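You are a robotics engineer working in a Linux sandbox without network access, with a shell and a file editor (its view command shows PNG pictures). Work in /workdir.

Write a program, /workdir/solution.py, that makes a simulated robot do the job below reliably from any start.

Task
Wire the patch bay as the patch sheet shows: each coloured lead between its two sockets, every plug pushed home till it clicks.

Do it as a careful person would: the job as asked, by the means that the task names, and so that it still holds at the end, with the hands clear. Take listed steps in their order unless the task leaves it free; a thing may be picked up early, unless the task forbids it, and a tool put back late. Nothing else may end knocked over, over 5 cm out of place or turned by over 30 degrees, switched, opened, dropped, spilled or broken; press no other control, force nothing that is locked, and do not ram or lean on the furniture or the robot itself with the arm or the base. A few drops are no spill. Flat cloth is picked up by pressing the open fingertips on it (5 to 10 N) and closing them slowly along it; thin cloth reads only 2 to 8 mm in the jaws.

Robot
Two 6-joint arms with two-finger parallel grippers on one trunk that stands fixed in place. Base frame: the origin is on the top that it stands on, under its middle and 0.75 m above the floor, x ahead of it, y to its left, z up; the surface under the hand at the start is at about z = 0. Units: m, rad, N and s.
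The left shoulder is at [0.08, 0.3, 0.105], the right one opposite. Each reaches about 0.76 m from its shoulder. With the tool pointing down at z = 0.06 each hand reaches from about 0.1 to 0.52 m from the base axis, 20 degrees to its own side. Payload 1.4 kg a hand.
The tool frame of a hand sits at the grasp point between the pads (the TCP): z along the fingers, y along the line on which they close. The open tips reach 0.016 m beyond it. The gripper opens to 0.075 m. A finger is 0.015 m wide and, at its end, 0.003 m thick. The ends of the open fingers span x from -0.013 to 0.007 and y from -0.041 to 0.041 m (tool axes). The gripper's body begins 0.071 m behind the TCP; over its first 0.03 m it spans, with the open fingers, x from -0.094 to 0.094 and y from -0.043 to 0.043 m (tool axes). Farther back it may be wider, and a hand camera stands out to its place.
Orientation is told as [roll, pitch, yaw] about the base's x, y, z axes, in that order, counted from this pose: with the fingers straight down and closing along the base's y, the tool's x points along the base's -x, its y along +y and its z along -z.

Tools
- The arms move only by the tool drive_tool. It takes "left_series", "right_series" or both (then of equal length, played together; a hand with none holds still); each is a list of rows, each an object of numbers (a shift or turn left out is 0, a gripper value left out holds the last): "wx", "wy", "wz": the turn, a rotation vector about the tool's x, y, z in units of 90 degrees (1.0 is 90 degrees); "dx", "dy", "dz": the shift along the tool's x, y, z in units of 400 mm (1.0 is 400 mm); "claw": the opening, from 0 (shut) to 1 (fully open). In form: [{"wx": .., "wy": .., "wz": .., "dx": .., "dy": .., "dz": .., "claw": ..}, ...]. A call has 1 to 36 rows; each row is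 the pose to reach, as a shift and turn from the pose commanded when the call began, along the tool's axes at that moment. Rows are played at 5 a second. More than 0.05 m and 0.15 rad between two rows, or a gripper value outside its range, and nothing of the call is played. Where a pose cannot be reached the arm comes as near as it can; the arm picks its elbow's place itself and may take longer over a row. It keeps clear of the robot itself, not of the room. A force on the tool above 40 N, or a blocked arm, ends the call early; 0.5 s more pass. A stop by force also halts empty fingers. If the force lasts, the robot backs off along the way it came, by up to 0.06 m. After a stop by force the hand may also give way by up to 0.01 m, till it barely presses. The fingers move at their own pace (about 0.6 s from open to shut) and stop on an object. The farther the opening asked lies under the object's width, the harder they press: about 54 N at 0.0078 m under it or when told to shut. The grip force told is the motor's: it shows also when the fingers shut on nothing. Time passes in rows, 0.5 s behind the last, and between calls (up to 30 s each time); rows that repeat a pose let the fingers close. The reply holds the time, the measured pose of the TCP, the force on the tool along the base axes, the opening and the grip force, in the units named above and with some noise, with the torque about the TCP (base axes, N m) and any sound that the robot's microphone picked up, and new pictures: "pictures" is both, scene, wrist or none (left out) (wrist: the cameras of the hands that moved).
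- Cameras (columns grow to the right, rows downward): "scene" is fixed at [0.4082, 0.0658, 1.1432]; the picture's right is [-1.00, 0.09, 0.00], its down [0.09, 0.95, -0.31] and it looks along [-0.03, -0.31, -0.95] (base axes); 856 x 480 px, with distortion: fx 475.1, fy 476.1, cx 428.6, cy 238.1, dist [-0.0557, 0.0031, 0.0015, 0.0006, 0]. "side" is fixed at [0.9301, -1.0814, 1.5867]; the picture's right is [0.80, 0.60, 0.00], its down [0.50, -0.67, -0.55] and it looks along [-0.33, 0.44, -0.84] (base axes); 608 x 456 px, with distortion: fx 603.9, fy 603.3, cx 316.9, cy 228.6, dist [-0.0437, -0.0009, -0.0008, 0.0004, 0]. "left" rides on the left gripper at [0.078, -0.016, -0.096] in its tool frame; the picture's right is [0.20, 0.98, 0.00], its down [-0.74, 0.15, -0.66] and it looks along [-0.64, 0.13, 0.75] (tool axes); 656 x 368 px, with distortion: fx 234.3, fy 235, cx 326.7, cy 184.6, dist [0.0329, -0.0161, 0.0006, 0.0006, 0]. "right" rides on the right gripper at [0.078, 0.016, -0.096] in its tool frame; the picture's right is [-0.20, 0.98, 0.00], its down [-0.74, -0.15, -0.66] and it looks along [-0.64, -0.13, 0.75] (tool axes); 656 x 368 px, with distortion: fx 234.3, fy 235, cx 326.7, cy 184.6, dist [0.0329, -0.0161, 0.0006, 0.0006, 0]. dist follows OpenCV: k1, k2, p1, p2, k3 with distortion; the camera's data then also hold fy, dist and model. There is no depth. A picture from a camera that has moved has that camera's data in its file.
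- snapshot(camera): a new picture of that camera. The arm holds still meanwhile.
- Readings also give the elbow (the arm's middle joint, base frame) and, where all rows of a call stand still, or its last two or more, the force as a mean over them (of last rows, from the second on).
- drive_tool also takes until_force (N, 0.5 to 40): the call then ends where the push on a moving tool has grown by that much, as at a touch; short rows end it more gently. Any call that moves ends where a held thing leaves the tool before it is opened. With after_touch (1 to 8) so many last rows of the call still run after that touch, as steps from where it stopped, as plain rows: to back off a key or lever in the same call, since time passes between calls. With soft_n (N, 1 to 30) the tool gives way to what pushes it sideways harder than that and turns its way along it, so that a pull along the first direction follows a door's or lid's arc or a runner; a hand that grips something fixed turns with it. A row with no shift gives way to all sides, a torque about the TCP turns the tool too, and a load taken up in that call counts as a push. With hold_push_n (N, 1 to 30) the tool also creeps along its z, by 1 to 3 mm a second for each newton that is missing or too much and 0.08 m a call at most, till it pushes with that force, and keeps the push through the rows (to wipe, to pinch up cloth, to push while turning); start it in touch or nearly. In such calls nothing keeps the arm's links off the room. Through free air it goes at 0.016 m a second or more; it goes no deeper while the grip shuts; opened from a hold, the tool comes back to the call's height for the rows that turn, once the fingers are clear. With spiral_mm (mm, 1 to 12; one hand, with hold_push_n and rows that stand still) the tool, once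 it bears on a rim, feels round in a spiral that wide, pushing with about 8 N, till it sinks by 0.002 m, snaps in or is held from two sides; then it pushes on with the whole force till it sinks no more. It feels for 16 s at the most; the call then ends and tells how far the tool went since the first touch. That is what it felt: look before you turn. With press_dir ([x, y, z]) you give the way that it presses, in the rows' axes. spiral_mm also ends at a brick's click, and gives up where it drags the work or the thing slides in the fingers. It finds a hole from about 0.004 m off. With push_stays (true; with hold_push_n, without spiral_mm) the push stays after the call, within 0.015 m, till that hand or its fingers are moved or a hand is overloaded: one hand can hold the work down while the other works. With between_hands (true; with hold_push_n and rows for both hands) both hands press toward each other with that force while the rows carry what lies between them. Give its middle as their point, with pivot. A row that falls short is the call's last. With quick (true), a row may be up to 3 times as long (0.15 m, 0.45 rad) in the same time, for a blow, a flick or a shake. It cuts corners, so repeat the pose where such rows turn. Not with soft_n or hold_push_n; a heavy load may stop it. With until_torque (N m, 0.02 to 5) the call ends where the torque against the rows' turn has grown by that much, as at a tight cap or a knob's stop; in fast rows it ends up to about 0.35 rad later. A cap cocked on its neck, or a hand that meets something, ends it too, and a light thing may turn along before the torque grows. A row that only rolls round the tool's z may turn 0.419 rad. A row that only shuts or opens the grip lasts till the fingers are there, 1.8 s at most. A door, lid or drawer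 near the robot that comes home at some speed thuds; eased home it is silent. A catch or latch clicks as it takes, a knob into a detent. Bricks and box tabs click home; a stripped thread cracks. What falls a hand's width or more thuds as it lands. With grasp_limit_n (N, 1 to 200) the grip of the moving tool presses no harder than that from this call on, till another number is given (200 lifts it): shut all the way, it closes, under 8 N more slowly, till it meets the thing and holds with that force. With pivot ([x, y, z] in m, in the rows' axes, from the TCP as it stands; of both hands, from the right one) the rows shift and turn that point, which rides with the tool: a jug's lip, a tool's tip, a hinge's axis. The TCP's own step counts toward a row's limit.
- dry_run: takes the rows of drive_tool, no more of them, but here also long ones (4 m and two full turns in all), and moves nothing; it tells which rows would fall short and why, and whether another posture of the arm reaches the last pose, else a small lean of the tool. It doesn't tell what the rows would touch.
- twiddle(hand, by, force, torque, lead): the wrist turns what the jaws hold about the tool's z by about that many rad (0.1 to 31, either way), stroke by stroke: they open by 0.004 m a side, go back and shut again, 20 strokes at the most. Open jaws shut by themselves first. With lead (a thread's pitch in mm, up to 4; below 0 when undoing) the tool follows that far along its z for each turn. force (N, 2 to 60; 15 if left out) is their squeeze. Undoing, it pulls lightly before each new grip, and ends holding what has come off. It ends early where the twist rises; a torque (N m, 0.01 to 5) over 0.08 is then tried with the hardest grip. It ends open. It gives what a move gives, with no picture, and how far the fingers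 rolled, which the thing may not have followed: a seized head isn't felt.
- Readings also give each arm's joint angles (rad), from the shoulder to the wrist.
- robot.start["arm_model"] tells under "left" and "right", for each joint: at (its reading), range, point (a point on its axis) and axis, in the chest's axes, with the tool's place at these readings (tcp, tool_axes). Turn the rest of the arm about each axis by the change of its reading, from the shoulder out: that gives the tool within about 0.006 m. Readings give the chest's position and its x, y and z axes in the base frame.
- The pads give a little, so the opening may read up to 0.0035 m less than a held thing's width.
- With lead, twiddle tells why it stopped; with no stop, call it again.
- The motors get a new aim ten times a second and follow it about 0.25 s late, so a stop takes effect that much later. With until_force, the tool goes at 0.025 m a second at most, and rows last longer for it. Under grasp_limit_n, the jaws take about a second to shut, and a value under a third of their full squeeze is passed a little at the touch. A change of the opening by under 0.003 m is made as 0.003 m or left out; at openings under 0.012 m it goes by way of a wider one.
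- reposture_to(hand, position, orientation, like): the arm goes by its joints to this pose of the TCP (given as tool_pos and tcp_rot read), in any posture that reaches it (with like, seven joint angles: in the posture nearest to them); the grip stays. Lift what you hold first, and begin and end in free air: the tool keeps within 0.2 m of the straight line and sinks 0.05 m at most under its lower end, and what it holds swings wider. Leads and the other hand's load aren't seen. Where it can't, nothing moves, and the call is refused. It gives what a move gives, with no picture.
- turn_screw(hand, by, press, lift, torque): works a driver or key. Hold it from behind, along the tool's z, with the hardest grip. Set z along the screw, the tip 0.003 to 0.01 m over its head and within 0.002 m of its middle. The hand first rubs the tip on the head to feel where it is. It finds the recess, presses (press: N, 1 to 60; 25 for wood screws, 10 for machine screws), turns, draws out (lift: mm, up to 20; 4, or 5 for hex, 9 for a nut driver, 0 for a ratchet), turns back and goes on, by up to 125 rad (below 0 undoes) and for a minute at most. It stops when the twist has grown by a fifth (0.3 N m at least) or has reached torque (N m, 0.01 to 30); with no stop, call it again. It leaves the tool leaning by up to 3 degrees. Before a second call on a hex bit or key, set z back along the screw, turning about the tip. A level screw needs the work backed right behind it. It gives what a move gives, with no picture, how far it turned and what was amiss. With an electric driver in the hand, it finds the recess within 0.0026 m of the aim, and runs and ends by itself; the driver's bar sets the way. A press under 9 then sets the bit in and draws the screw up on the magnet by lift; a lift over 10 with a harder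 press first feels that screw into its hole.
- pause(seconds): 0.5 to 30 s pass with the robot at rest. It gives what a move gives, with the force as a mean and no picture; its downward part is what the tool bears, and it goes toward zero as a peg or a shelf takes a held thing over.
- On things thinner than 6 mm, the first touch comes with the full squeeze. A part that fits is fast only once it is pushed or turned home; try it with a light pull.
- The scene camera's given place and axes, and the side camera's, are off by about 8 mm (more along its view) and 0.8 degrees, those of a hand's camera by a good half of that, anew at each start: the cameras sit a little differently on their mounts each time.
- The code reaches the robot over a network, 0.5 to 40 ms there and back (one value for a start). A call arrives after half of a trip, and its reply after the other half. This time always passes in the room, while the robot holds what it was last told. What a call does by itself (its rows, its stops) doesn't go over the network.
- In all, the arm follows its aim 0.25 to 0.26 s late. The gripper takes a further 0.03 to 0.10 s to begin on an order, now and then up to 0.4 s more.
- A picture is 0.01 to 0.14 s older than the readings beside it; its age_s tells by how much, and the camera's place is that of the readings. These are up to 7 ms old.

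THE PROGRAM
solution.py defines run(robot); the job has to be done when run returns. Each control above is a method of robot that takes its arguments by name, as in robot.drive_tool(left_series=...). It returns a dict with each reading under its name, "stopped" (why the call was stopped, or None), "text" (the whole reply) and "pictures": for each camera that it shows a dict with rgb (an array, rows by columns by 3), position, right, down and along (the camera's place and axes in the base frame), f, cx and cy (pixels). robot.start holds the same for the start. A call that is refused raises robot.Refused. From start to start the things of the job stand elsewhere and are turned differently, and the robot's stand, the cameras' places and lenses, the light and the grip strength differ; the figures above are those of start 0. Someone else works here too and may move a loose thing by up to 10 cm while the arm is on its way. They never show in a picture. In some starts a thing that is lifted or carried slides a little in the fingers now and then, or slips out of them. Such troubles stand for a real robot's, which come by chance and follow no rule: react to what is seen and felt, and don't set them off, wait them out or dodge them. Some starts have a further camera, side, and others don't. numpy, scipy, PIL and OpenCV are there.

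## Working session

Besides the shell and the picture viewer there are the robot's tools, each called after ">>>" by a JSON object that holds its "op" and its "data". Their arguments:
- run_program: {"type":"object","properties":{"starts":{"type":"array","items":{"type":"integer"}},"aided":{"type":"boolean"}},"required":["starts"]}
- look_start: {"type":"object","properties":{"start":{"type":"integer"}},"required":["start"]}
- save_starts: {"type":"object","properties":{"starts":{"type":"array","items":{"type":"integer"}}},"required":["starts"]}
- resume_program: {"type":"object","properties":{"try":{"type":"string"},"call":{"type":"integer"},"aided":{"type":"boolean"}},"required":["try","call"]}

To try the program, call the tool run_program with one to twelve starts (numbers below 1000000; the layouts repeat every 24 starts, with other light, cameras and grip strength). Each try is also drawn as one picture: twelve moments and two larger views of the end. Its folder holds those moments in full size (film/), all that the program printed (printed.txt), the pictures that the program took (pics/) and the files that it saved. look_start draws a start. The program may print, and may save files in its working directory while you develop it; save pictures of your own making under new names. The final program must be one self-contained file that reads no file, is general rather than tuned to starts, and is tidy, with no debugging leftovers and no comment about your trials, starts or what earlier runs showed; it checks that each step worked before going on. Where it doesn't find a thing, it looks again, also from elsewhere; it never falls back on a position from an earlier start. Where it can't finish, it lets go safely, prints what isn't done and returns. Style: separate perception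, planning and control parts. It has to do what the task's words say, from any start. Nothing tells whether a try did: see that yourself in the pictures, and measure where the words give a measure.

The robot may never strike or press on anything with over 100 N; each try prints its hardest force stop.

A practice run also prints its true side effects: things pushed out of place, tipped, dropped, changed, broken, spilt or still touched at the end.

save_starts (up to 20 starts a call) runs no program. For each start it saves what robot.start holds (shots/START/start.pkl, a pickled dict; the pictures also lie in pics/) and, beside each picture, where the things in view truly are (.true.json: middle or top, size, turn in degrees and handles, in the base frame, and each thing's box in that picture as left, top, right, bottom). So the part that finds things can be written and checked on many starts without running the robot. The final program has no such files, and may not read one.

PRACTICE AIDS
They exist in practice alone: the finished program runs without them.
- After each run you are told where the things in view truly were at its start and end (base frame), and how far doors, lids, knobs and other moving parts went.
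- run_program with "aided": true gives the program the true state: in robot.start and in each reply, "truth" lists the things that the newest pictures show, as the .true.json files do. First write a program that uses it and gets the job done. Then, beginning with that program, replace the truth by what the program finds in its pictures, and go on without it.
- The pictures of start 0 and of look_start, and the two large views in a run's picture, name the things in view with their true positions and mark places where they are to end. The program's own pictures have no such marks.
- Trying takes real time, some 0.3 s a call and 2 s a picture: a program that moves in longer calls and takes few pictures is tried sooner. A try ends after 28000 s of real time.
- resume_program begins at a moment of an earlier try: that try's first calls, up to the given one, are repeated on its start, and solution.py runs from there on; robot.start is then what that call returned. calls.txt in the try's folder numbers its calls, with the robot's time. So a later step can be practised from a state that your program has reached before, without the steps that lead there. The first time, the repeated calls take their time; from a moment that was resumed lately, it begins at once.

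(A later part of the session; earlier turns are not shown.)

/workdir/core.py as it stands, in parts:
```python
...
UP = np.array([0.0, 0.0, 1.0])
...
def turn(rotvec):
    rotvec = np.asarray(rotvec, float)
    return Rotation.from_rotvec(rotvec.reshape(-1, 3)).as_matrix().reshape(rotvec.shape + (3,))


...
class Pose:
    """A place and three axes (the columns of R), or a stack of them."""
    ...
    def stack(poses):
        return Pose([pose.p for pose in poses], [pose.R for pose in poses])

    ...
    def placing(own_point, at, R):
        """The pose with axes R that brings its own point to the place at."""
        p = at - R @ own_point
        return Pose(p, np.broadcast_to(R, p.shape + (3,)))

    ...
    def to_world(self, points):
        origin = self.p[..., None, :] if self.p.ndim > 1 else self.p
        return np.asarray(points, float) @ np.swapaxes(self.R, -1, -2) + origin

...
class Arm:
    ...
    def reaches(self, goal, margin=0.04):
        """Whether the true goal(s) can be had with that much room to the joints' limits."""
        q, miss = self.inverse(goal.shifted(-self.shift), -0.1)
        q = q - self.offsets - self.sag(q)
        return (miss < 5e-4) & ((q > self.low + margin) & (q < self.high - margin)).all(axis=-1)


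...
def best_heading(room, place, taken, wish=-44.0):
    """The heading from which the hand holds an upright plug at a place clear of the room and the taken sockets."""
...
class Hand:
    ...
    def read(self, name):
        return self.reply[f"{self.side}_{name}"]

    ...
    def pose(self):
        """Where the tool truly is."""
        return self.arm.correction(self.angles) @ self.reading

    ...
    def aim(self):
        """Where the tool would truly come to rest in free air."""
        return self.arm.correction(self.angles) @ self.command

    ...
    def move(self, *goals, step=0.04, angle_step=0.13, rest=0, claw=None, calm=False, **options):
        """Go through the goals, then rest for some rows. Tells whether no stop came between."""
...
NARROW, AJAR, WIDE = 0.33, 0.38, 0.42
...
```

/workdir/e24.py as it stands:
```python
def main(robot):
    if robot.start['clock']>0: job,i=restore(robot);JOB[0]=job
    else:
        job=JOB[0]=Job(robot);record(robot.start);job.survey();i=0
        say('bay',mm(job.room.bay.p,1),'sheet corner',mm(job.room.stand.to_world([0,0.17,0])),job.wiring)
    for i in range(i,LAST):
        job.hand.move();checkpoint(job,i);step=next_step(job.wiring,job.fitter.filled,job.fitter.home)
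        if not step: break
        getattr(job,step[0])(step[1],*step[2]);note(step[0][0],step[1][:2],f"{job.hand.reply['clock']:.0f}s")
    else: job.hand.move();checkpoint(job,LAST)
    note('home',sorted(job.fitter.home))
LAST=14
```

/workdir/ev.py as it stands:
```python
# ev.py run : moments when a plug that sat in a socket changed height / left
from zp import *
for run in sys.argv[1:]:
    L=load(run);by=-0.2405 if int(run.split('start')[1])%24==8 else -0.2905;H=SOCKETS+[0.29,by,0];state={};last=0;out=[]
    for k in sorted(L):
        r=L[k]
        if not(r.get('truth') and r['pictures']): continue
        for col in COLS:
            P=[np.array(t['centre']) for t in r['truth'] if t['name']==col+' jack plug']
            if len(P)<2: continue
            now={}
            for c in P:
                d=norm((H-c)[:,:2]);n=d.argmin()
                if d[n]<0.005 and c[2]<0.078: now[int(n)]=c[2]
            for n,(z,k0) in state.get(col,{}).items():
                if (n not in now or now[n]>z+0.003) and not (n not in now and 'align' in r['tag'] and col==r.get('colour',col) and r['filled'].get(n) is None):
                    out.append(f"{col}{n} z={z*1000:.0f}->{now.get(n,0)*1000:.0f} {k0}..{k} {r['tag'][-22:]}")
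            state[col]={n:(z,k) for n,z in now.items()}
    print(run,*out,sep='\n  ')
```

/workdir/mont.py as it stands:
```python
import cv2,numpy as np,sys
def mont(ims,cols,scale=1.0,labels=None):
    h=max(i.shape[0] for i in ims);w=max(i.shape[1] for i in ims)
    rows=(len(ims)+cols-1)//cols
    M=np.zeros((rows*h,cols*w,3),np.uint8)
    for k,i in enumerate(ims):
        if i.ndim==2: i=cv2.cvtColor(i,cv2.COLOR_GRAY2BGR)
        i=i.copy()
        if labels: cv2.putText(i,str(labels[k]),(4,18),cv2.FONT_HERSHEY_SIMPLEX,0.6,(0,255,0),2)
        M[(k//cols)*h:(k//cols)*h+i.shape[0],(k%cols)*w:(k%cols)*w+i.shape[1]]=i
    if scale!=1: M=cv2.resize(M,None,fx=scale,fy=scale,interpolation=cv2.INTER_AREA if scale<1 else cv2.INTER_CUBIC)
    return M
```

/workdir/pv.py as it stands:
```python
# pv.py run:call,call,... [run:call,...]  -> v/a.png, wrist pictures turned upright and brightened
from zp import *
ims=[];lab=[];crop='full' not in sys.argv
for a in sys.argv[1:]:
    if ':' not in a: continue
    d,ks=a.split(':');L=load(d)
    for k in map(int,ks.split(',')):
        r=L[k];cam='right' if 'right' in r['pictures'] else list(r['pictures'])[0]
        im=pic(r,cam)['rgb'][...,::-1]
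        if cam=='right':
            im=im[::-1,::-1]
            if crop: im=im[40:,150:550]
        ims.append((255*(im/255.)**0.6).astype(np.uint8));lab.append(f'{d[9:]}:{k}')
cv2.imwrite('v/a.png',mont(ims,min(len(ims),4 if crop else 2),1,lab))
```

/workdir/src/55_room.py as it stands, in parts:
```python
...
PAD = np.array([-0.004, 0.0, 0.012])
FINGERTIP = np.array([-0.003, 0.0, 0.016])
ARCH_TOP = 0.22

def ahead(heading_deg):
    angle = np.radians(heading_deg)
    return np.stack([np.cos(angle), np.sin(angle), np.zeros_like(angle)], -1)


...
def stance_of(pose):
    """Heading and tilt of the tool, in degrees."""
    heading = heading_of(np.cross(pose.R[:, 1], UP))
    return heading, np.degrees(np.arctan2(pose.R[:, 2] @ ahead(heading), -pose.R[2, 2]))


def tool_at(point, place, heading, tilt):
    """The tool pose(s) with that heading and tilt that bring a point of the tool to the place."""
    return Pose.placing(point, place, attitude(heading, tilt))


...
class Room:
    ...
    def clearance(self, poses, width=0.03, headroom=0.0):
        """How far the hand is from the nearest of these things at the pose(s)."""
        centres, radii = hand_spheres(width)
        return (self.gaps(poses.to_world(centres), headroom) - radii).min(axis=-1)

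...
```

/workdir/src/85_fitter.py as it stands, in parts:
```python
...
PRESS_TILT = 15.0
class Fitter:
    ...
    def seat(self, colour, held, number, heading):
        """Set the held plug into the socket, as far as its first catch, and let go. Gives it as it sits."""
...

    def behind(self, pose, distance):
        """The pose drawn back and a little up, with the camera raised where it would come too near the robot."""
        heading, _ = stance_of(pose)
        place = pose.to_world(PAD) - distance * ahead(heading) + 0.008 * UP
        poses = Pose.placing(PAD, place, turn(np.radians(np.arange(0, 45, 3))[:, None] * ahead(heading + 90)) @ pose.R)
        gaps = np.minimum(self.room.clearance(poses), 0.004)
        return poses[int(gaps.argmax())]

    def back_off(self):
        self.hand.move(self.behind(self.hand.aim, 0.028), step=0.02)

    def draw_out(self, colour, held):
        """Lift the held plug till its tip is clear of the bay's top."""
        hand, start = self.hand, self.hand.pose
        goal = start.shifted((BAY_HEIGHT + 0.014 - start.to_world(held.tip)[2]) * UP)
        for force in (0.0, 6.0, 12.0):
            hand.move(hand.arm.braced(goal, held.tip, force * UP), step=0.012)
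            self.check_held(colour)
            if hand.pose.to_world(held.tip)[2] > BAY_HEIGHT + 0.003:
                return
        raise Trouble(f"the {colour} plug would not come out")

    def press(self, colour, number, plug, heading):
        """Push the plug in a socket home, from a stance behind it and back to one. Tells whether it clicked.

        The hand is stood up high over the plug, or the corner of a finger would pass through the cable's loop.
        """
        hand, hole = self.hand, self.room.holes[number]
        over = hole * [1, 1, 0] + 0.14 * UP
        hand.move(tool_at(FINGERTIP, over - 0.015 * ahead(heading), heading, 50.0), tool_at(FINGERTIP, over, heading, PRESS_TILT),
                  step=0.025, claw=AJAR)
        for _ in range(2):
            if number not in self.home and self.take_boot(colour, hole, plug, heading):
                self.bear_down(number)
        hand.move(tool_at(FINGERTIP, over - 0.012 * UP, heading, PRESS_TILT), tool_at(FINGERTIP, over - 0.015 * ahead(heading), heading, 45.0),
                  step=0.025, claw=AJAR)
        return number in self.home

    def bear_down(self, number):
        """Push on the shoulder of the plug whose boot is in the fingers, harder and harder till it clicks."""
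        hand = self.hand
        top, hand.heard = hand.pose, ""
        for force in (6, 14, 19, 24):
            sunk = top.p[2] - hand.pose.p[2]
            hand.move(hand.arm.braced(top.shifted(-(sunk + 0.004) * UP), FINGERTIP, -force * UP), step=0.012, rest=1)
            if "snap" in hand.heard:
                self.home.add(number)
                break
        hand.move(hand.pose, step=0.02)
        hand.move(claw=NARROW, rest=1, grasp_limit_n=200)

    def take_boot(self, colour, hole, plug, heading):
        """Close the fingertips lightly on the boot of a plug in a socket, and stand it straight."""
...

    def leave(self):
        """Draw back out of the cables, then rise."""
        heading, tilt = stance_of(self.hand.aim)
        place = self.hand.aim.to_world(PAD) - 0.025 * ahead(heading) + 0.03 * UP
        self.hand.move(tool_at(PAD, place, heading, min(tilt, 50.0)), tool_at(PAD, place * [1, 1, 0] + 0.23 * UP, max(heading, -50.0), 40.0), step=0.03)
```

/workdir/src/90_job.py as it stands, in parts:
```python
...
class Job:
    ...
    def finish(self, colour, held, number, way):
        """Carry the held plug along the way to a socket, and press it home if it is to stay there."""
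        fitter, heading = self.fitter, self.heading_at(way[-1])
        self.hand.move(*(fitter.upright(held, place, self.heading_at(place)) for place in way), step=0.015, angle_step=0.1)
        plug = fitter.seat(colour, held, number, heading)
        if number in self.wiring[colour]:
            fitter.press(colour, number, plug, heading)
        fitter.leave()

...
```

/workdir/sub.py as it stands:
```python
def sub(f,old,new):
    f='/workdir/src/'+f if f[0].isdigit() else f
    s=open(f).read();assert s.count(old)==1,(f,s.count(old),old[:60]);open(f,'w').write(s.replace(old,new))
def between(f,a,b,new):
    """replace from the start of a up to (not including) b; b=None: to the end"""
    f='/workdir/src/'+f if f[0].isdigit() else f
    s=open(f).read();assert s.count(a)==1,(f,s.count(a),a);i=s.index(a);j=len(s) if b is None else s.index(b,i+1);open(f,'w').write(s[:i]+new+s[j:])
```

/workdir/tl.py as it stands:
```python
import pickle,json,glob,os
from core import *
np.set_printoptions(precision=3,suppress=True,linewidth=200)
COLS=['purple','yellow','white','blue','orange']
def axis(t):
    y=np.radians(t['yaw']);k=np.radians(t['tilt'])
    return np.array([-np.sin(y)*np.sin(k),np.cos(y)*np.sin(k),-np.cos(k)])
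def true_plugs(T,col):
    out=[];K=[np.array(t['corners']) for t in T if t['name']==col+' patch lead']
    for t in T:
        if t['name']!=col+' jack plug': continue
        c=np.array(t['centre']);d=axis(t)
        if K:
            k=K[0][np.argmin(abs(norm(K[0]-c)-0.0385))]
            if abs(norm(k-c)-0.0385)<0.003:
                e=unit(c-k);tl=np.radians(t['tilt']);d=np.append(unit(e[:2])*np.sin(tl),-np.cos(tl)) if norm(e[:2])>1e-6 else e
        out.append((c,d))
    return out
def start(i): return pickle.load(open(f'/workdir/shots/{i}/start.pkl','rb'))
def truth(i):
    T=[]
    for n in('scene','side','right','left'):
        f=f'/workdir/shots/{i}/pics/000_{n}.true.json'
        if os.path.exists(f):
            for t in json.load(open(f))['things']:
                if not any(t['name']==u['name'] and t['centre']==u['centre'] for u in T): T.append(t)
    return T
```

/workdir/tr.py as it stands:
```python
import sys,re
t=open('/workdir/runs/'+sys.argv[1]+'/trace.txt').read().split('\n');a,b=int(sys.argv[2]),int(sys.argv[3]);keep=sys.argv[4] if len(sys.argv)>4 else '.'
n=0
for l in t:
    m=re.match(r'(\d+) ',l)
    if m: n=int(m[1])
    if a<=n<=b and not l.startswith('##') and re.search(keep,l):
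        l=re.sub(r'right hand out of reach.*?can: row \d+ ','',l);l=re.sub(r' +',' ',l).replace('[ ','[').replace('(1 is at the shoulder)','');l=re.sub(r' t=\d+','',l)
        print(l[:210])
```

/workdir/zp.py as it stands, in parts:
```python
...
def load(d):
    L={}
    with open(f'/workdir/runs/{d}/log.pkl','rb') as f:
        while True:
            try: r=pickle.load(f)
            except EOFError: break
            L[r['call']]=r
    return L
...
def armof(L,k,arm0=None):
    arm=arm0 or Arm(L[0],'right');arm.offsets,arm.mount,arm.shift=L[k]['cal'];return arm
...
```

```bash
cd /workdir && python3 ev.py 030_start0 030_start6 030_start9; grep -n CHECKPOINT runs/030_start0/trace.txt | tr '\n' ' '; ls runs/030_start0 runs/030_start0/film; cat zp.py
```

```text
030_start0
  blue0 z=70->0 60..62 finish.press.take_boot
  white3 z=65->74 238..248 bring.take.find_lead
  purple4 z=65->74 302..314 press.press.take_boot
030_start6
  blue0 z=65->0 82..84 finish.press.take_boot
  blue6 z=65->69 82..84 finish.press.take_boot
  orange2 z=66->0 217..227 bring.take.find_lead
  white3 z=66->74 264..274 bring.take.find_lead
  purple4 z=66->74 320..332 press.press.take_boot
  orange2 z=63->0 379..380 ft.unplug.take_upright
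030_start9
  blue0 z=66->0 52..54 finish.press.take_boot
  yellow1 z=66->0 109..111 finish.press.take_boot
  orange2 z=66->0 167..177 bring.take.find_lead
  white3 z=66->0 221..231 bring.take.find_lead
16:CHECKPOINT 0 call 11 123:CHECKPOINT 1 call 73 206:CHECKPOINT 2 call 121 300:CHECKPOINT 3 call 175 426:CHECKPOINT 4 call 247 536:CHECKPOINT 5 call 311 558:CHECKPOINT 6 call 327 599:CHECKPOINT 7 call 353 642:CHECKPOINT 8 call 380 runs/030_start0:
calls.txt
ck_0011_19.7_0.3012_0.0062.pkl
ck_0073_124.6_0.2844_-0.3522.pkl
ck_0121_197.2_0.2855_-0.3076.pkl
ck_0175_280.5_0.2752_-0.2362.pkl
ck_0247_380.0_0.2761_-0.1897.pkl
ck_0311_489.0_0.2769_-0.1486.pkl
ck_0327_511.8_0.2413_-0.1927.pkl
ck_0353_551.4_0.2415_-0.1504.pkl
ck_0380_589.8_0.2200_-0.2511.pkl
film
film.png
log.pkl
pics
printed.txt
solution.py
trace.txt

runs/030_start0/film:
00_0s.png
01_25s.png
02_46s.png
03_85s.png
04_119s.png
05_166s.png
06_197s.png
07_274s.png
08_368s.png
09_471s.png
10_525s.png
11_607s.png
import sys,pickle
from tl import *
from mont import mont
def load(d):
    L={}
    with open(f'/workdir/runs/{d}/log.pkl','rb') as f:
        while True:
            try: r=pickle.load(f)
            except EOFError: break
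            L[r['call']]=r
    return L
def pic(r,cam='right'):
    p=dict(r['pictures'][cam]);p['rgb']=cv2.imdecode(p['rgb'],1);return p
def armof(L,k,arm0=None):
    arm=arm0 or Arm(L[0],'right');arm.offsets,arm.mount,arm.shift=L[k]['cal'];return arm
def wview(L,k,arm=None):
    arm=armof(L,k,arm);r=L[k];v=View(pic(r));v.told=v.pose;v.angles=np.array(r['right_joint angles'])[JOINTS]
    v.pose=arm.true_camera(v.angles,v.told);v.tool=v.reckoned=arm.correction(v.angles)@Pose(r['right_tool_pos'],Rotation.from_euler('xyz',r['right_tcp_rot']).as_matrix()@FINGERS_DOWN);return v
def draw(v,P,im,s=1):
    for p in P:
        eye=v.pose.p-p.middle;n=unit(np.cross(p.axis,eye))
        for a,b,r in ((SHOULDER,SHAFT,BARREL_RADIUS),(SHAFT,TIP,SHAFT_RADIUS)):
            q=v.project(np.array([p.at(a)+r*n,p.at(b)+r*n,p.at(b)-r*n,p.at(a)-r*n]));cv2.polylines(im,[np.round(((q+0.5)*s-0.5)*16).astype(np.int32)],True,(0,255,0),1,cv2.LINE_AA,4)
```

```bash
cd /workdir && python3 tr.py 030_start0 0 100 | cut -c1-170 | sed -n 10,130p
```

```text
 < calibrate [289.5 -291.0 45.0]
9 survey.read_sheet p=[308 11 151] 45/20/-0 e=[3 -3 0] w=75.0 
10 snapshot {'camera': 'scene'}
 < read_sheet ([189.2 -581.2 0.0], {'yellow': (0, 7), 'orange': (3, 9), 'purple': (4, 11), 'blu)
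bay [289.5 -291.0 45.0] sheet corner [192 -411 -0] {'yellow': (0, 7), 'orange': (3, 9), 'purple': (4, 11), 'blue': (2, 6), 'white': (5, 10)}
11 p=[307 12 151] 45/20/-0 e=[2 -2 0] w=75.0 
CHECKPOINT 0 call 11
12 snapshot {'camera': 'scene'}
 lying_plugs blue [377 39 7]/90 0.58 err [73.4 -15.6 0.2] tip [73.2 -17.0 0.2] 2deg; [440 -8 7]/90 0.55 err [144.9 -16.3 0.2] tip [141.6 7.3 0.2] 36deg; T:[295 8 7]/90 [3
 lying_plugs blue [397 36 7]/90 0.57 err [93.0 -19.1 0.2] tip [93.4 -17.1 0.2] 3deg; [384 -11 7]/90 0.57 err [88.8 -19.2 0.2] tip [88.2 -24.4 0.2] 8deg; T:[295 8 7]/90 [3
 lying_plugs blue [295 6 7]/90 0.94 err [0.3 -2.4 0.2] tip [0.5 -1.6 0.2] 1deg; [303 51 7]/90 0.90 err [-0.6 -3.5 0.2] tip [-0.5 -3.3 0.2] 0deg; T:[295 8 7]/90 [304 55 7]
13 take.find_lead p=[314 25 108] 16/10/0 e=[-2 -1 1] w=75.0 
14 take.find_lead p=[314 25 108] 16/10/0 e=[-2 -1 1] w=75.0 
 lying_plugs blue [303 53 7]/90 1.07 err [-0.7 -1.7 0.2] tip [-0.8 -2.1 0.2] 1deg; [295 5 7]/90 0.92 err [-0.5 -2.8 0.2] tip [-0.6 -3.3 0.2] 1deg; T:[295 8 7]/90 [304 55 
 < find_lead ((P([303.3 53.3 7.2] [-0.98 0.18 0. ] 1.07), P([294.5 5.2 7.2] [-0.99 0.16 0. ] 0.92)), )
15 take.pinch p=[352 -6 68] -9/-5/0 e=[-2 -2 1] w=28.3 
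16 take.pinch p=[353 -5 31] -9/-12/-0 e=[-1 -1 2] w=28.3 
 lying_plugs blue [293 6 7]/90 0.92 err [-2.0 -2.3 0.2] tip [-2.1 -2.7 0.2] 1deg; T:[295 8 7]/90 [304 55 7]/90
17 take.pinch p=[353 -2 7] -9/-15/0 e=[0 1 4] w=28.3 
18 take.pinch p=[352 -2 5] -9/-15/0 e=[-1 1 2] w=3.6 
 < pinch (P([54.1 -0.0 25.7] [0.97 -0. 0.25] 0.00), (P([293.0 5.7 7.2] [-0.99 0.16 0. ] 0.92), -0.0600, -9.3753, -15.0000), 1)
19 take.drag p=[377 -20 6] -50/-15/-0 e=[-1 1 -2] w=3.6 
20 take.drag p=[376 -21 6] -50/-15/-1 e=[-2 1 -2] w=28.7 
 < drag P([338.0 25.2 7.2] [-0.65 0.76 0. ] 0.00)
21 take.rise p=[378 -19 64] -50/-15/-0 e=[-0 2 -6] w=28.7 
22 snapshot {'camera': 'scene'}
 lying_plugs blue [341 49 7]/90 0.81 err [-0.4 -2.1 -0.8] tip [-0.4 -2.2 -1.5] 1deg; [374 27 7]/90 0.66 err [33.0 -24.0 -0.8] tip [33.7 -22.8 -1.5] 2deg; T:[330 26 7]/90 
 lying_plugs blue [397 36 7]/90 0.57 err [56.0 -15.1 -0.8] tip [61.5 -0.0 -1.5] 24deg; [384 -11 7]/90 0.57 err [53.8 -37.2 0.2] tip [43.0 -62.4 0.2] 42deg; T:[330 26 7]/9
 lying_plugs blue [295 6 7]/90 0.94 err [-34.7 -20.4 0.2] tip [-44.8 -39.6 0.2] 33deg; [303 51 7]/90 0.90 err [-26.6 25.5 0.2] tip [-36.6 6.3 0.2] 33deg; T:[330 26 7]/90 
23 take.find_lead p=[314 27 109] 15/10/0 e=[-2 1 2] w=74.7 
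24 take.find_lead p=[314 27 109] 15/10/0 e=[-2 1 2] w=74.7 
 lying_plugs blue [329 24 7]/90 1.01 err [-1.1 -1.8 0.2] tip [-2.2 -3.0 0.2] 2deg; [340 49 7]/90 0.91 err [-1.3 -1.8 -0.8] tip [-1.6 -2.3 -1.5] 1deg; T:[330 26 7]/90 [341
 < find_lead ((P([328.9 24.2 7.2] [-0.75 0.66 0. ] 1.01), P([339.7 49.2 7.2] [-0.86 0.52 0. ] 0.91)), )
25 take.pinch p=[341 15 69] -41/-34/1 e=[1 0 1] w=28.9 
26 take.pinch p=[342 14 31] -41/-34/0 e=[1 0 2] w=28.9 
 lying_plugs blue [327 24 7]/90 1.00 err [-2.8 -1.7 0.2] tip [-2.8 -1.7 0.2] 0deg; [339 50 7]/90 1.00 err [-2.2 -1.2 -0.8] tip [-1.9 -0.8 -1.5] 1deg; T:[330 26 7]/90 [341
27 take.pinch p=[337 14 8] -43/-34/0 e=[-0 0 3] w=28.9 
28 take.pinch p=[337 14 8] -44/-34/0 e=[0 0 3] w=12.5 
 < pinch (P([7.9 0.0 19.9] [0.83 0. 0.55] 0.00), (P([327.2 24.3 7.2] [-0.72 0.69 0. ] 1.00), -0.0150, -43.9795, -34.0000), 1)
29 take.lift p=[338 50 77] -19/56/-1 e=[-1 -1 -5] w=12.5 
 held th=57 [9.5 -1.5 20.6] 0.72 tip [336.6 49.1 22.9] lean 1.3 err [-1.9 -2.6 -0.6] tip [-1.8 -2.1 -0.6] 1deg n 0 fix [0.0 0.0 0.0] T:[339 51 62]/1 [328 81 35]/26
30 take.lift p=[347 68 385] -51/61/49 e=[-0 1 -4] w=12.5 
 < lift P([9.5 -1.5 20.6] [0.84 0.02 0.55] 0.72)
 < take P([9.5 -1.5 20.6] [0.84 0.02 0.55] 0.72)
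31 bring.land p=[276 -383 386] -43/56/-1 e=[-2 1 -3] w=12.5 
32 bring.land p=[277 -384 134] -43/56/-1 e=[-1 1 -1] w=12.5 
33 bring.land p=[272 -399 110] -44/56/-0 e=[-1 -0 -2] w=12.5 
 held th=57 [9.2 -0.3 20.7] 1.00 tip [272.4 -398.4 56.6] lean 0.6 err [0.8 -0.3 0.1] tip [1.4 -1.3 0.1] 2deg n 2 fix [1.2 0.7 1.1] T:[272 -398 95]/2 [319 -354 84]/1
 standing_plugs blue [320 -354 83]/2 1.29 err [1.4 0.2 -1.3] tip [0.3 -0.2 -1.2] 2deg; T:[272 -398 95]/2 [319 -354 84]/1
 < find_standing P([320.4 -353.8 82.7] [-0.04 0. -1. ] 1.29)
 < land (P([9.2 -0.3 20.7] [0.84 -0.01 0.55] 1.00), P([320.4 -353.8 82.7] [-0.04 0. -1. ] 1.29))
34 seat.align p=[272 -399 106] -44/57/-0 e=[0 -0 -1] w=12.5 
 held th=59 [8.9 -0.7 21.1] 1.04 tip [271.9 -397.7 53.3] lean 2.8 err [1.6 -0.6 0.8] tip [0.9 -0.6 0.8] 1deg n 2 fix [1.4 1.0 1.3] T:[272 -398 91]/2 [319 -354 84]/1
35 seat.align p=[271 -398 101] -45/59/2 e=[1 -0 -2] w=12.5 
 held th=59 [8.9 -0.6 21.3] 1.02 tip [273.8 -400.4 47.4] lean 1.0 err [2.3 -1.9 -0.1] tip [1.8 -0.5 -0.1] 2deg n 3 fix [1.6 -1.5 1.0] T:[271 -399 86]/2 [318 -354 84]/1
36 seat.align p=[269 -396 101] -45/59/1 e=[1 -0 -4] w=12.5 
 held th=59 [8.8 -0.5 21.2] 1.01 tip [271.0 -398.3 47.2] lean 0.8 err [1.8 -1.8 -0.3] tip [3.0 -2.2 -0.3] 2deg n 3 fix [1.4 -1.3 0.9] T:[269 -397 86]/2 [318 -353 84]/1
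 < align (P([8.8 -0.5 21.2] [0.86 -0.01 0.51] 1.01), 0.0022)
37 seat.push_in p=[267 -396 95] -45/59/1 e=[4 -1 6] w=12.5 
38 seat.push_in p=[267 -396 93] -45/59/1 e=[6 -2 10] w=12.5 
39 seat.push_in p=[267 -397 92] -45/60/2 e=[14 -5 20] w=12.5 
40 seat.push_in p=[268 -396 88] -45/59/1 e=[23 -6 28] w=12.5 
41 seat.push_in p=[268 -396 85] -45/59/1 e=[23 -6 28] w=12.5 
42 seat.push_in p=[269 -396 81] -45/60/1 e=[28 -7 33] w=12.5 
 < push_in 0.0139
43 bring.seat p=[269 -398 83] -45/60/1 e=[1 -2 2] w=12.5 
44 bring.seat p=[268 -398 81] -45/60/1 e=[-0 -2 1] w=24.5 
 seated_plug blue [270 -399 67]/2 0.99 err [-0.2 -0.9 -2.9] tip [-0.3 -0.8 -2.9] 0deg; T:[270 -398 70]/2 [311 -350 83]/14
 < seat P([269.8 -398.9 67.1] [0.02 -0.02 -1. ] 0.99)
45 bring.back_off p=[248 -378 86] -44/54/0 e=[-1 -1 -3] w=24.5 
46 bring.take_upright p=[300 -334 100] -42/50/-3 e=[-1 -0 -2] w=31.5 
 standing_plugs blue [311 -349 83]/13 1.19 err [-0.5 0.2 0.1] tip [-0.8 0.5 -0.0] 1deg; T:[270 -398 70]/1 [311 -349 83]/14
 < find_standing P([310.5 -348.8 83.1] [0.21 -0.1 -0.97] 1.19)
47 bring.take_upright p=[289 -328 104] -50/56/7 e=[1 -0 1] w=31.5 
 standing_plugs blue [310 -350 83]/14 1.23 err [-1.4 0.3 -0.2] tip [-1.1 1.4 -0.2] 2deg; T:[270 -398 70]/1 [311 -350 83]/14
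 < find_standing P([309.6 -349.7 82.8] [0.22 -0.08 -0.97] 1.23)
48 bring.take_upright p=[308 -350 95] -53/56/10 e=[-0 0 2] w=31.5 
49 bring.take_upright p=[308 -350 94] -52/56/10 e=[-1 0 1] w=12.5 
 < take_upright P([7.8 -0.0 19.1] [0.69 0. 0.72] 0.00)
50 bring.draw_out p=[306 -350 106] -51/55/9 e=[-2 0 -4] w=12.5 
51 bring.finish p=[311 -401 109] -61/44/-0 e=[-0 0 -3] w=12.5 
52 seat.align p=[311 -401 104] -61/44/-0 e=[-0 0 -1] w=12.5 
 held th=44 [4.5 -1.7 22.3] 0.84 tip [311.2 -402.2 52.2] lean 2.0 err [-0.9 -2.8 -1.3] tip [-0.3 -1.7 -1.3] 2deg n 0 fix [-0.0 0.0 0.0] T:[271 -398 70]/1 [311 -400 92]/1
53 seat.align p=[310 -396 98] -60/43/-3 e=[-2 0 -4] w=12.5 
 held th=44 [4.2 -1.7 22.8] 0.82 tip [310.3 -397.9 46.8] lean 0.7 err [1.5 -2.3 -0.7] tip [1.8 -2.3 -0.7] 0deg n 1 fix [2.0 0.1 1.0] T:[271 -398 70]/1 [309 -396 86]/1
 < align (P([4.2 -1.7 22.8] [0.69 0.04 0.72] 0.82), 0.0018)
54 seat.push_in p=[310 -396 91] -59/44/-3 e=[2 -2 2] w=12.5 
55 seat.push_in p=[310 -396 87] -59/44/-4 e=[3 -2 4] w=12.5 
56 seat.push_in p=[310 -396 84] -60/44/-3 e=[8 -5 11] w=12.5 
57 seat.push_in p=[309 -396 83] -60/44/-3 e=[13 -8 17] w=12.5 
58 seat.push_in p=[310 -396 77] -60/43/-3 e=[14 -8 14] w=12.5 
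 < push_in 0.0156
59 finish.seat p=[310 -397 78] -60/44/-3 e=[0 -1 1] w=12.5 
60 finish.seat p=[310 -396 78] -60/43/-3 e=[0 -0 1] w=24.5 
 seated_plug blue [310 -397 67]/2 0.80 err [1.0 -0.0 0.8] tip [0.1 -0.7 0.8] 2deg; T:[271 -398 70]/2 [309 -397 66]/1
 < seat P([310.0 -397.0 66.8] [-0.01 -0.03 -1. ] 0.80)
61 finish.press p=[309 -397 144] -62/15/-0 e=[-0 1 -0] w=28.7 
62 press.take_boot p=[311 -396 106] -62/15/0 e=[1 0 1] w=24.5 
 seated_plug blue [310 -398 67]/1 0.94 err [0.9 -0.4 1.1] tip [1.0 -0.3 1.1] 0deg; T:[311 -451 32]/35 [309 -398 66]/1
63 press.take_boot p=[309 -396 103] -62/15/-0 e=[1 2 -1] w=24.5 
64 press.take_boot p=[307 -399 103] -62/15/-0 e=[0 2 -3] w=24.5 
65 press.take_boot p=[308 -398 104] -62/15/-0 e=[1 2 -2] w=7.0 
 < take_boot True
66 press.bear_down p=[309 -397 103] -62/15/-0 e=[8 -3 12] w=7.0 
67 press.bear_down p=[308 -397 100] -62/15/-0 e=[19 -7 24] w=7.0 
68 press.bear_down p=[308 -397 90] -62/14/-0 e=[26 -10 23] w=7.0 heard: snap
69 press.bear_down p=[309 -397 91] -62/14/-0 e=[1 0 1] w=7.0 
70 press.bear_down p=[309 -396 89] -62/14/-0 e=[1 0 -1] w=25.1 
71 finish.press p=[302 -382 143] -62/45/-0 e=[0 1 -1] w=28.1 
 < press True
72 finish.leave p=[289 -359 229] -50/40/-0 e=[-1 2 -1] w=28.1 
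73 p=[289 -360 229] -50/40/0 e=[-1 1 -1] w=28.1 
CHECKPOINT 1 call 73
74 snapshot {'camera': 'scene'}
 lying_plugs yellow [385 -567 7]/90 0.80 err [139.8 -43.3 0.2] tip [154.7 -89.3 0.2] 78deg; [301 -494 7]/90 0.78 err [39.2 -15.3 0.2] tip [37.9 -19.6 0.2] 7deg; T:[245 -5
 lying_plugs yellow [263 -481 7]/90 0.99 err [0.5 -2.0 0.2] tip [0.8 -1.2 0.2] 1deg; [246 -526 7]/90 0.95 err [0.7 -1.5 0.2] tip [0.4 -2.2 0.2] 1deg; T:[245 -524 7]/90 [2
75 take.find_lead p=[285 -515 106] -15/0/0 e=[-2 -1 1] w=74.7 
76 take.find_lead p=[285 -515 106] -15/0/0 e=[-1 -1 1] w=74.7 
 lying_plugs yellow [245 -525 7]/90 1.04 err [-0.1 -0.7 0.2] tip [-0.3 -1.1 0.2] 1deg; [261 -479 7]/90 0.91 err [-1.0 0.4 0.2] tip [-1.1 0.3 0.2] 0deg; T:[245 -524 7]/90 
 < find_lead ((P([244.9 -524.7 7.2] [-0.94 0.35 0. ] 1.04), P([261.0 -478.6 7.2] [-0.94 0.34 0. ] 0.91)), )
77 take.pinch p=[257 -528 69] -20/-17/0 e=[-2 2 2] w=28.1 
```

```bash
cd /workdir && python3 -c "
from zp import *
L=load('030_start0')
for t in L[62]['truth']:
    if 'blue' in t['name'] or 'bay' in t['name']: print(t)
print([ (k,L[k]['tag']) for k in range(225,249) if k in L])
"; python3 tr.py 030_start0 228 248 | cut -c1-200; python3 pv.py 030_start0:60,62,236,238 full
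```

```text
{'name': 'blue patch lead', 'centre': [0.299, -0.458, 0.133], 'corners': [[0.279, -0.488, 0.139], [0.294, -0.491, 0.167], [0.309, -0.399, 0.104], [0.309, -0.399, 0.104]], 'top_z': 0.175}
{'name': 'blue jack plug', 'centre': [0.311, -0.451, 0.032], 'size': [0.014, 0.014, 0.077], 'yaw': 30.0, 'tilt': 35, 'foot_top_z': [-0.003, 0.068]}
{'name': 'blue jack plug', 'centre': [0.309, -0.398, 0.066], 'size': [0.014, 0.014, 0.077], 'yaw': 43.0, 'tilt': 1, 'foot_top_z': [0.028, 0.105]}
[(225, 'bring.finish'), (226, 'bring.finish.seat.align'), (227, 'bring.finish.seat.align'), (228, 'bring.finish.seat.align'), (229, 'bring.finish.seat.push_in'), (230, 'bring.finish.seat.push_in'), (231, 'bring.finish.seat.push_in'), (232, 'bring.finish.seat.push_in'), (233, 'bring.finish.seat.push_in'), (234, 'bring.finish.seat'), (235, 'bring.finish.seat'), (236, 'bring.finish.press'), (237, 'bring.finish.press.take_boot'), (238, 'bring.finish.press.take_boot'), (239, 'bring.finish.press.take_boot'), (240, 'bring.finish.press.bear_down'), (241, 'bring.finish.press.bear_down'), (242, 'bring.finish.press.bear_down'), (243, 'bring.finish.press.bear_down'), (244, 'bring.finish.press.bear_down'), (245, 'bring.finish.press'), (246, 'bring.finish.leave'), (247, ''), (248, 'bring.take.find_lead')]
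228 seat.align p=[308 -226 98] -44/55/0 e=[-0 1 -0] w=12.7 
 held th=56 [6.3 -1.2 20.8] 1.05 tip [307.6 -226.1 47.3] lean 0.6 err [-1.1 -0.3 -0.2] tip [-0.4 -1.0 -0.2] 1deg n 4 fix [-0.6 1.4 1.0] T:[271 -269 65]/0 [309 -226 86]/2
 < align (P([6.3 -1.2 20.8] [0.83 -0.01 0.56] 1.05), 0.0023)
229 seat.push_in p=[308 -226 91] -44/55/0 e=[2 -0 4] w=12.7 
230 seat.push_in p=[308 -226 85] -45/55/0 e=[3 -0 5] w=12.7 
231 seat.push_in p=[307 -226 83] -44/55/0 e=[7 -1 13] w=12.7 
232 seat.push_in p=[307 -226 77] -44/55/-0 e=[10 -2 15] w=12.7 
233 seat.push_in p=[307 -226 75] -42/55/-1 e=[11 -3 18] w=12.7 
 < push_in 0.0174
234 finish.seat p=[308 -225 77] -42/56/-1 e=[0 1 1] w=12.7 
235 finish.seat p=[308 -226 76] -43/56/-1 e=[1 0 0] w=24.7 
 seated_plug white [308 -226 64]/1 1.03 err [-1.3 -0.3 -0.3] tip [-1.3 -0.8 -0.3] 1deg; T:[271 -269 65]/0 [309 -226 64]/1
 < seat P([307.7 -226.3 63.7] [-0.01 -0. -1. ] 1.03)
236 finish.press p=[307 -226 144] -44/15/-0 e=[-1 1 -0] w=28.7 
237 press.take_boot p=[308 -225 105] -44/15/0 e=[0 1 3] w=24.7 
 seated_plug white [308 -225 67]/2 1.02 err [-1.4 0.7 2.6] tip [-1.6 1.4 2.6] 1deg; T:[271 -269 65]/0 [309 -226 64]/1
238 press.take_boot p=[308 -226 105] -44/15/0 e=[0 2 2] w=24.7 
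239 press.take_boot p=[308 -227 104] -44/15/0 e=[-0 1 2] w=6.7 
 < take_boot True
240 press.bear_down p=[307 -226 104] -44/15/-0 e=[6 3 13] w=6.7 
241 press.bear_down p=[307 -226 98] -44/15/-1 e=[17 5 19] w=6.7 
242 press.bear_down p=[306 -225 92] -44/15/-1 e=[23 7 26] w=6.7 heard: snap
243 press.bear_down p=[308 -225 93] -44/15/-0 e=[1 0 1] w=6.7 
244 press.bear_down p=[307 -225 93] -44/15/-0 e=[1 0 1] w=24.5 
245 finish.press p=[278 -195 112] -43/35/-2 e=[-17 19 -30] w=28.7 
 < press True
246 finish.leave p=[283 -195 223] -43/39/7 e=[-1 2 -3] w=28.7 
247 p=[283 -195 223] -43/39/7 e=[-0 2 -3] w=28.7 
CHECKPOINT 4 call 247
248 snapshot {'camera': 'scene'}
 lying_plugs purple [386 -641 7]/90 0.93 err [-0.2 -3.4 0.2] tip [-0.1 -3.7 0.2] 0deg; [369 -595 7]/90 0.93 err [-0.6 -1.9 0.2] tip [-0.8 -1.3 0.2] 1deg; T:[386 -638 7]/90 [370 -593 7]/90Traceback (most recent call last):
  File "/workdir/pv.py", line 8, in <module>
    r=L[k];cam='right' if 'right' in r['pictures'] else list(r['pictures'])[0]
                                                        ~~~~~~~~~~~~~~~~~~~^^^
IndexError: list index out of range
```

View /workdir/v/a.png

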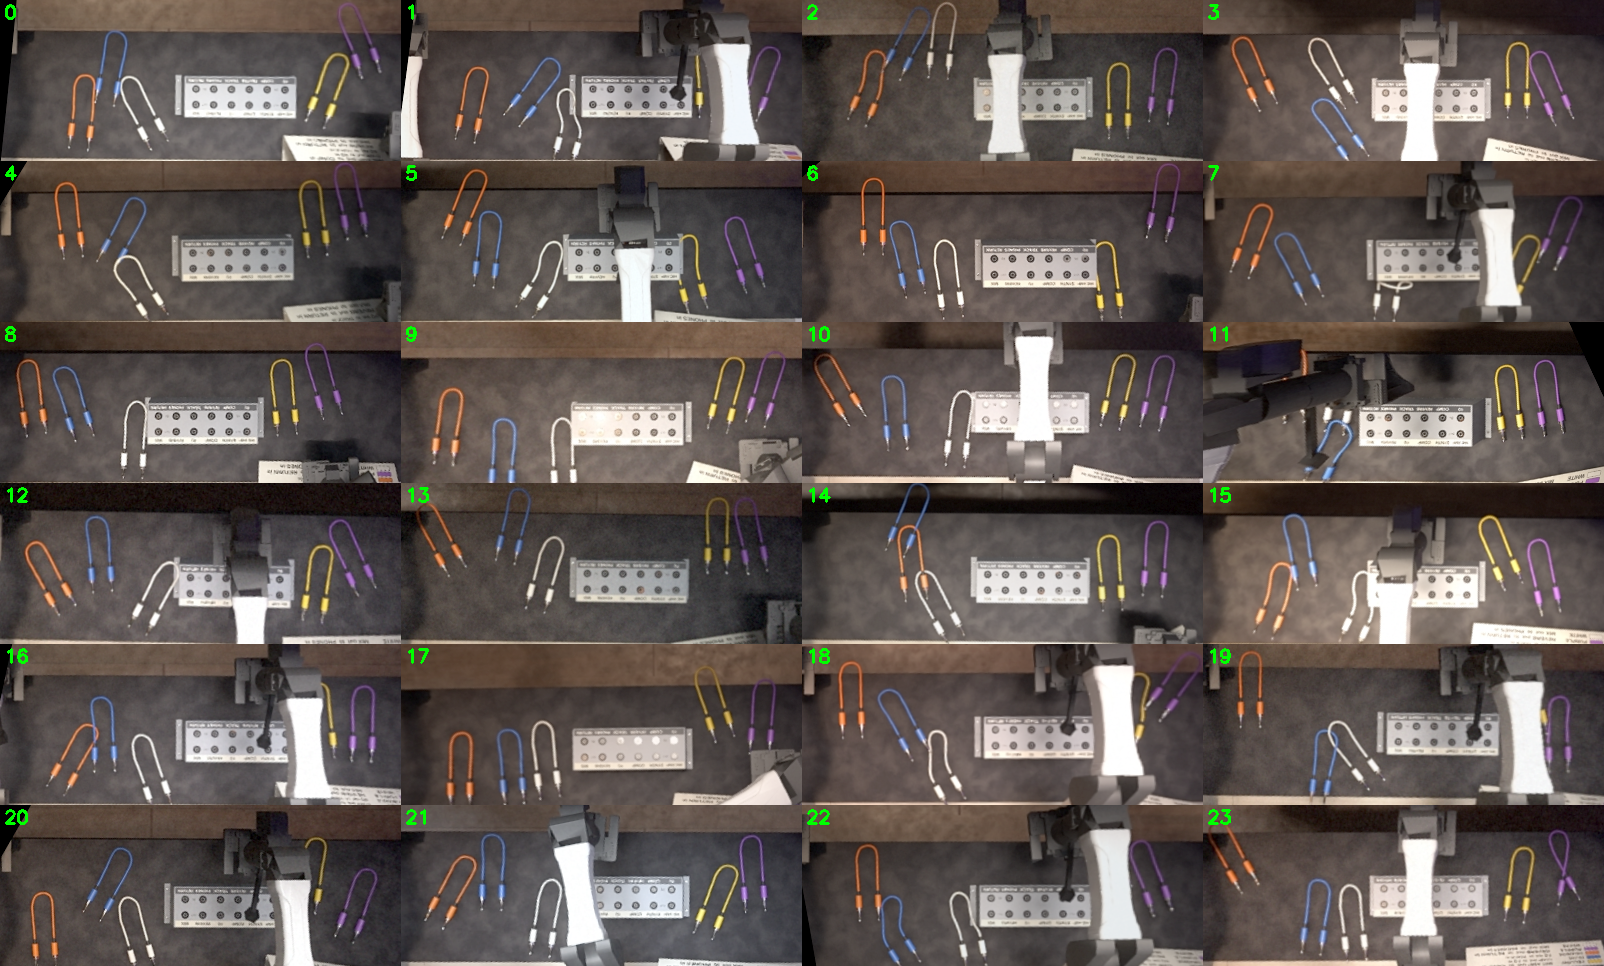

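```bash
cd /workdir && cat > m3.py <<'E'
from sub import *
sub('55_room.py',"ARCH_TOP = 0.22","CORNER = np.array([-0.094, 0.0, -0.071])\nARCH_TOP = 0.22")
between('85_fitter.py',"    def behind(self","    def draw_out",'''    def behind(self, pose, distance):
        """The pose drawn back, with the camera raised where it would come too near the robot.

        It is raised round the fingers' front corner, which must not pass through a cable's loop.
        """
        heading, _ = stance_of(pose)
        place = pose.to_world(CORNER) - distance * ahead(heading) + 0.004 * UP
        poses = Pose.placing(CORNER, place, turn(np.radians(np.arange(0, 30, 2))[:, None] * ahead(heading + 90)) @ pose.R)
        gaps = np.minimum(self.room.clearance(poses), 0.004)
        return poses[int(gaps.argmax())]

    def back_off(self):
        self.hand.move(self.behind(self.hand.aim, 0.028), step=0.02)

    def withdraw(self):
        """Draw back out of the loops, then rise till the fingers' corner is above them."""
        heading, tilt = stance_of(self.hand.aim)
        back = self.behind(self.hand.aim, np.interp(tilt, [42, 56], [0.046, 0.026]))
        self.hand.move(back, tool_at(CORNER, back.to_world(CORNER) * [1, 1, 0] + 0.275 * UP, heading, 38.0), step=0.025)

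''')
between('85_fitter.py',"    def press(self","    def bear_down",'''    def press(self, colour, number, plug, heading):
        """Push the plug in a socket home, coming from above and going back there. Tells whether it clicked."""
        hand, hole = self.hand, self.room.holes[number]
        over = tool_at(FINGERTIP, hole * [1, 1, 0] + 0.14 * UP, heading, PRESS_TILT)
        hand.move(over, step=0.025, claw=AJAR)
        for _ in range(2):
            if number not in self.home and self.take_boot(colour, hole, plug, heading):
                self.bear_down(number)
        hand.move(over, step=0.025, claw=AJAR)
        return number in self.home

''')
between('85_fitter.py',"    def leave(self",None,'''    def leave(self):
        """Rise till the fingertips are above the loops."""
        heading, _ = stance_of(self.hand.aim)
        place = self.hand.aim.to_world(PAD) * [1, 1, 0] - 0.015 * ahead(heading)
        self.hand.move(tool_at(PAD, place + 0.23 * UP, max(heading, -50.0), 35.0), step=0.03)


''')
sub('90_job.py','''        plug = fitter.seat(colour, held, number, heading)
        if number''','''        plug = fitter.seat(colour, held, number, heading)
        fitter.withdraw()
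        if number''')
E
python3 m3.py && echo LAST=6 >> e24.py && python3 build.py dev.py e24.py && cat > t31.py <<'E'
from zp import *
import glob
for run in ('030_start0','030_start6','030_start9'):
    L=load(run);arm=armof(L,11);tr=open(f'runs/{run}/trace.txt').read()
    import io,core
    class U(pickle.Unpickler):
        def persistent_load(s,k): return None if k in('robot','reply') else getattr(core,k[1:])
    f=sorted(glob.glob(f'runs/{run}/ck_*'))[0]
    job,_=U(open(f,'rb')).load();F=job.fitter;room=job.room
    for n,taken in ((0,[1,2]),(1,[2]),(2,[1,3]),(3,[4]),(4,[3]),(5,[4]),(6,[0]),(7,[0,1])):
        h=best_heading(room,room.holes[n],taken);p=tool_at(PAD,room.holes[n]+0.032*UP,h,55 if n<6 else 45);b=F.behind(p,0.028 if n<6 else 0.042)
        up=tool_at(CORNER,b.to_world(CORNER)*[1,1,0]+0.275*UP,h,38.0);lv=tool_at(PAD,room.holes[n]*[1,1,0]-0.015*ahead(h)+0.23*UP,max(h,-50),35)
        print(run[4:],n,h,'clear %.0f'%(room.clearance(p)*1e3),'back tilt %.0f'%stance_of(b)[1],'%.0f'%(room.clearance(b)*1e3),job.hand.arm.reaches(Pose.stack([b,up,lv]),0.02))
E
python3 t31.py
```

```text
undefined: []
start0 0 -36.0 clear 14 back tilt 55 -6 [ True  True  True]
start0 1 -34.0 clear 14 back tilt 27 1 [ True  True  True]
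start0 2 -28.0 clear 15 back tilt 43 6 [ True  True  True]
start0 3 -18.0 clear 15 back tilt 43 6 [ True  True  True]
start0 4 -44.0 clear 21 back tilt 55 25 [ True False False]
start0 5 -44.0 clear 21 back tilt 55 9 [False False False]
start0 6 -62.0 clear 21 back tilt 45 25 [ True  True  True]
start0 7 -62.0 clear 21 back tilt 45 25 [ True  True  True]
start6 0 -36.0 clear 15 back tilt 55 -6 [ True  True  True]
start6 1 -34.0 clear 14 back tilt 27 1 [ True  True  True]
start6 2 -28.0 clear 15 back tilt 43 6 [ True  True  True]
start6 3 -18.0 clear 15 back tilt 55 4 [ True  True  True]
start6 4 -44.0 clear 21 back tilt 55 25 [ True False False]
start6 5 -44.0 clear 21 back tilt 55 9 [False False False]
start6 6 -62.0 clear 21 back tilt 45 25 [ True  True  True]
start6 7 -62.0 clear 21 back tilt 45 25 [ True  True  True]
start9 0 -38.0 clear 15 back tilt 55 -4 [ True  True  True]
start9 1 -34.0 clear 13 back tilt 27 1 [ True  True  True]
start9 2 -28.0 clear 15 back tilt 43 6 [ True  True  True]
start9 3 -20.0 clear 15 back tilt 55 9 [ True  True  True]
start9 4 -44.0 clear 21 back tilt 55 25 [ True False False]
start9 5 -44.0 clear 21 back tilt 55 10 [False False False]
start9 6 -62.0 clear 21 back tilt 45 25 [ True  True  True]
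start9 7 -62.0 clear 21 back tilt 45 25 [ True  True  True]
```

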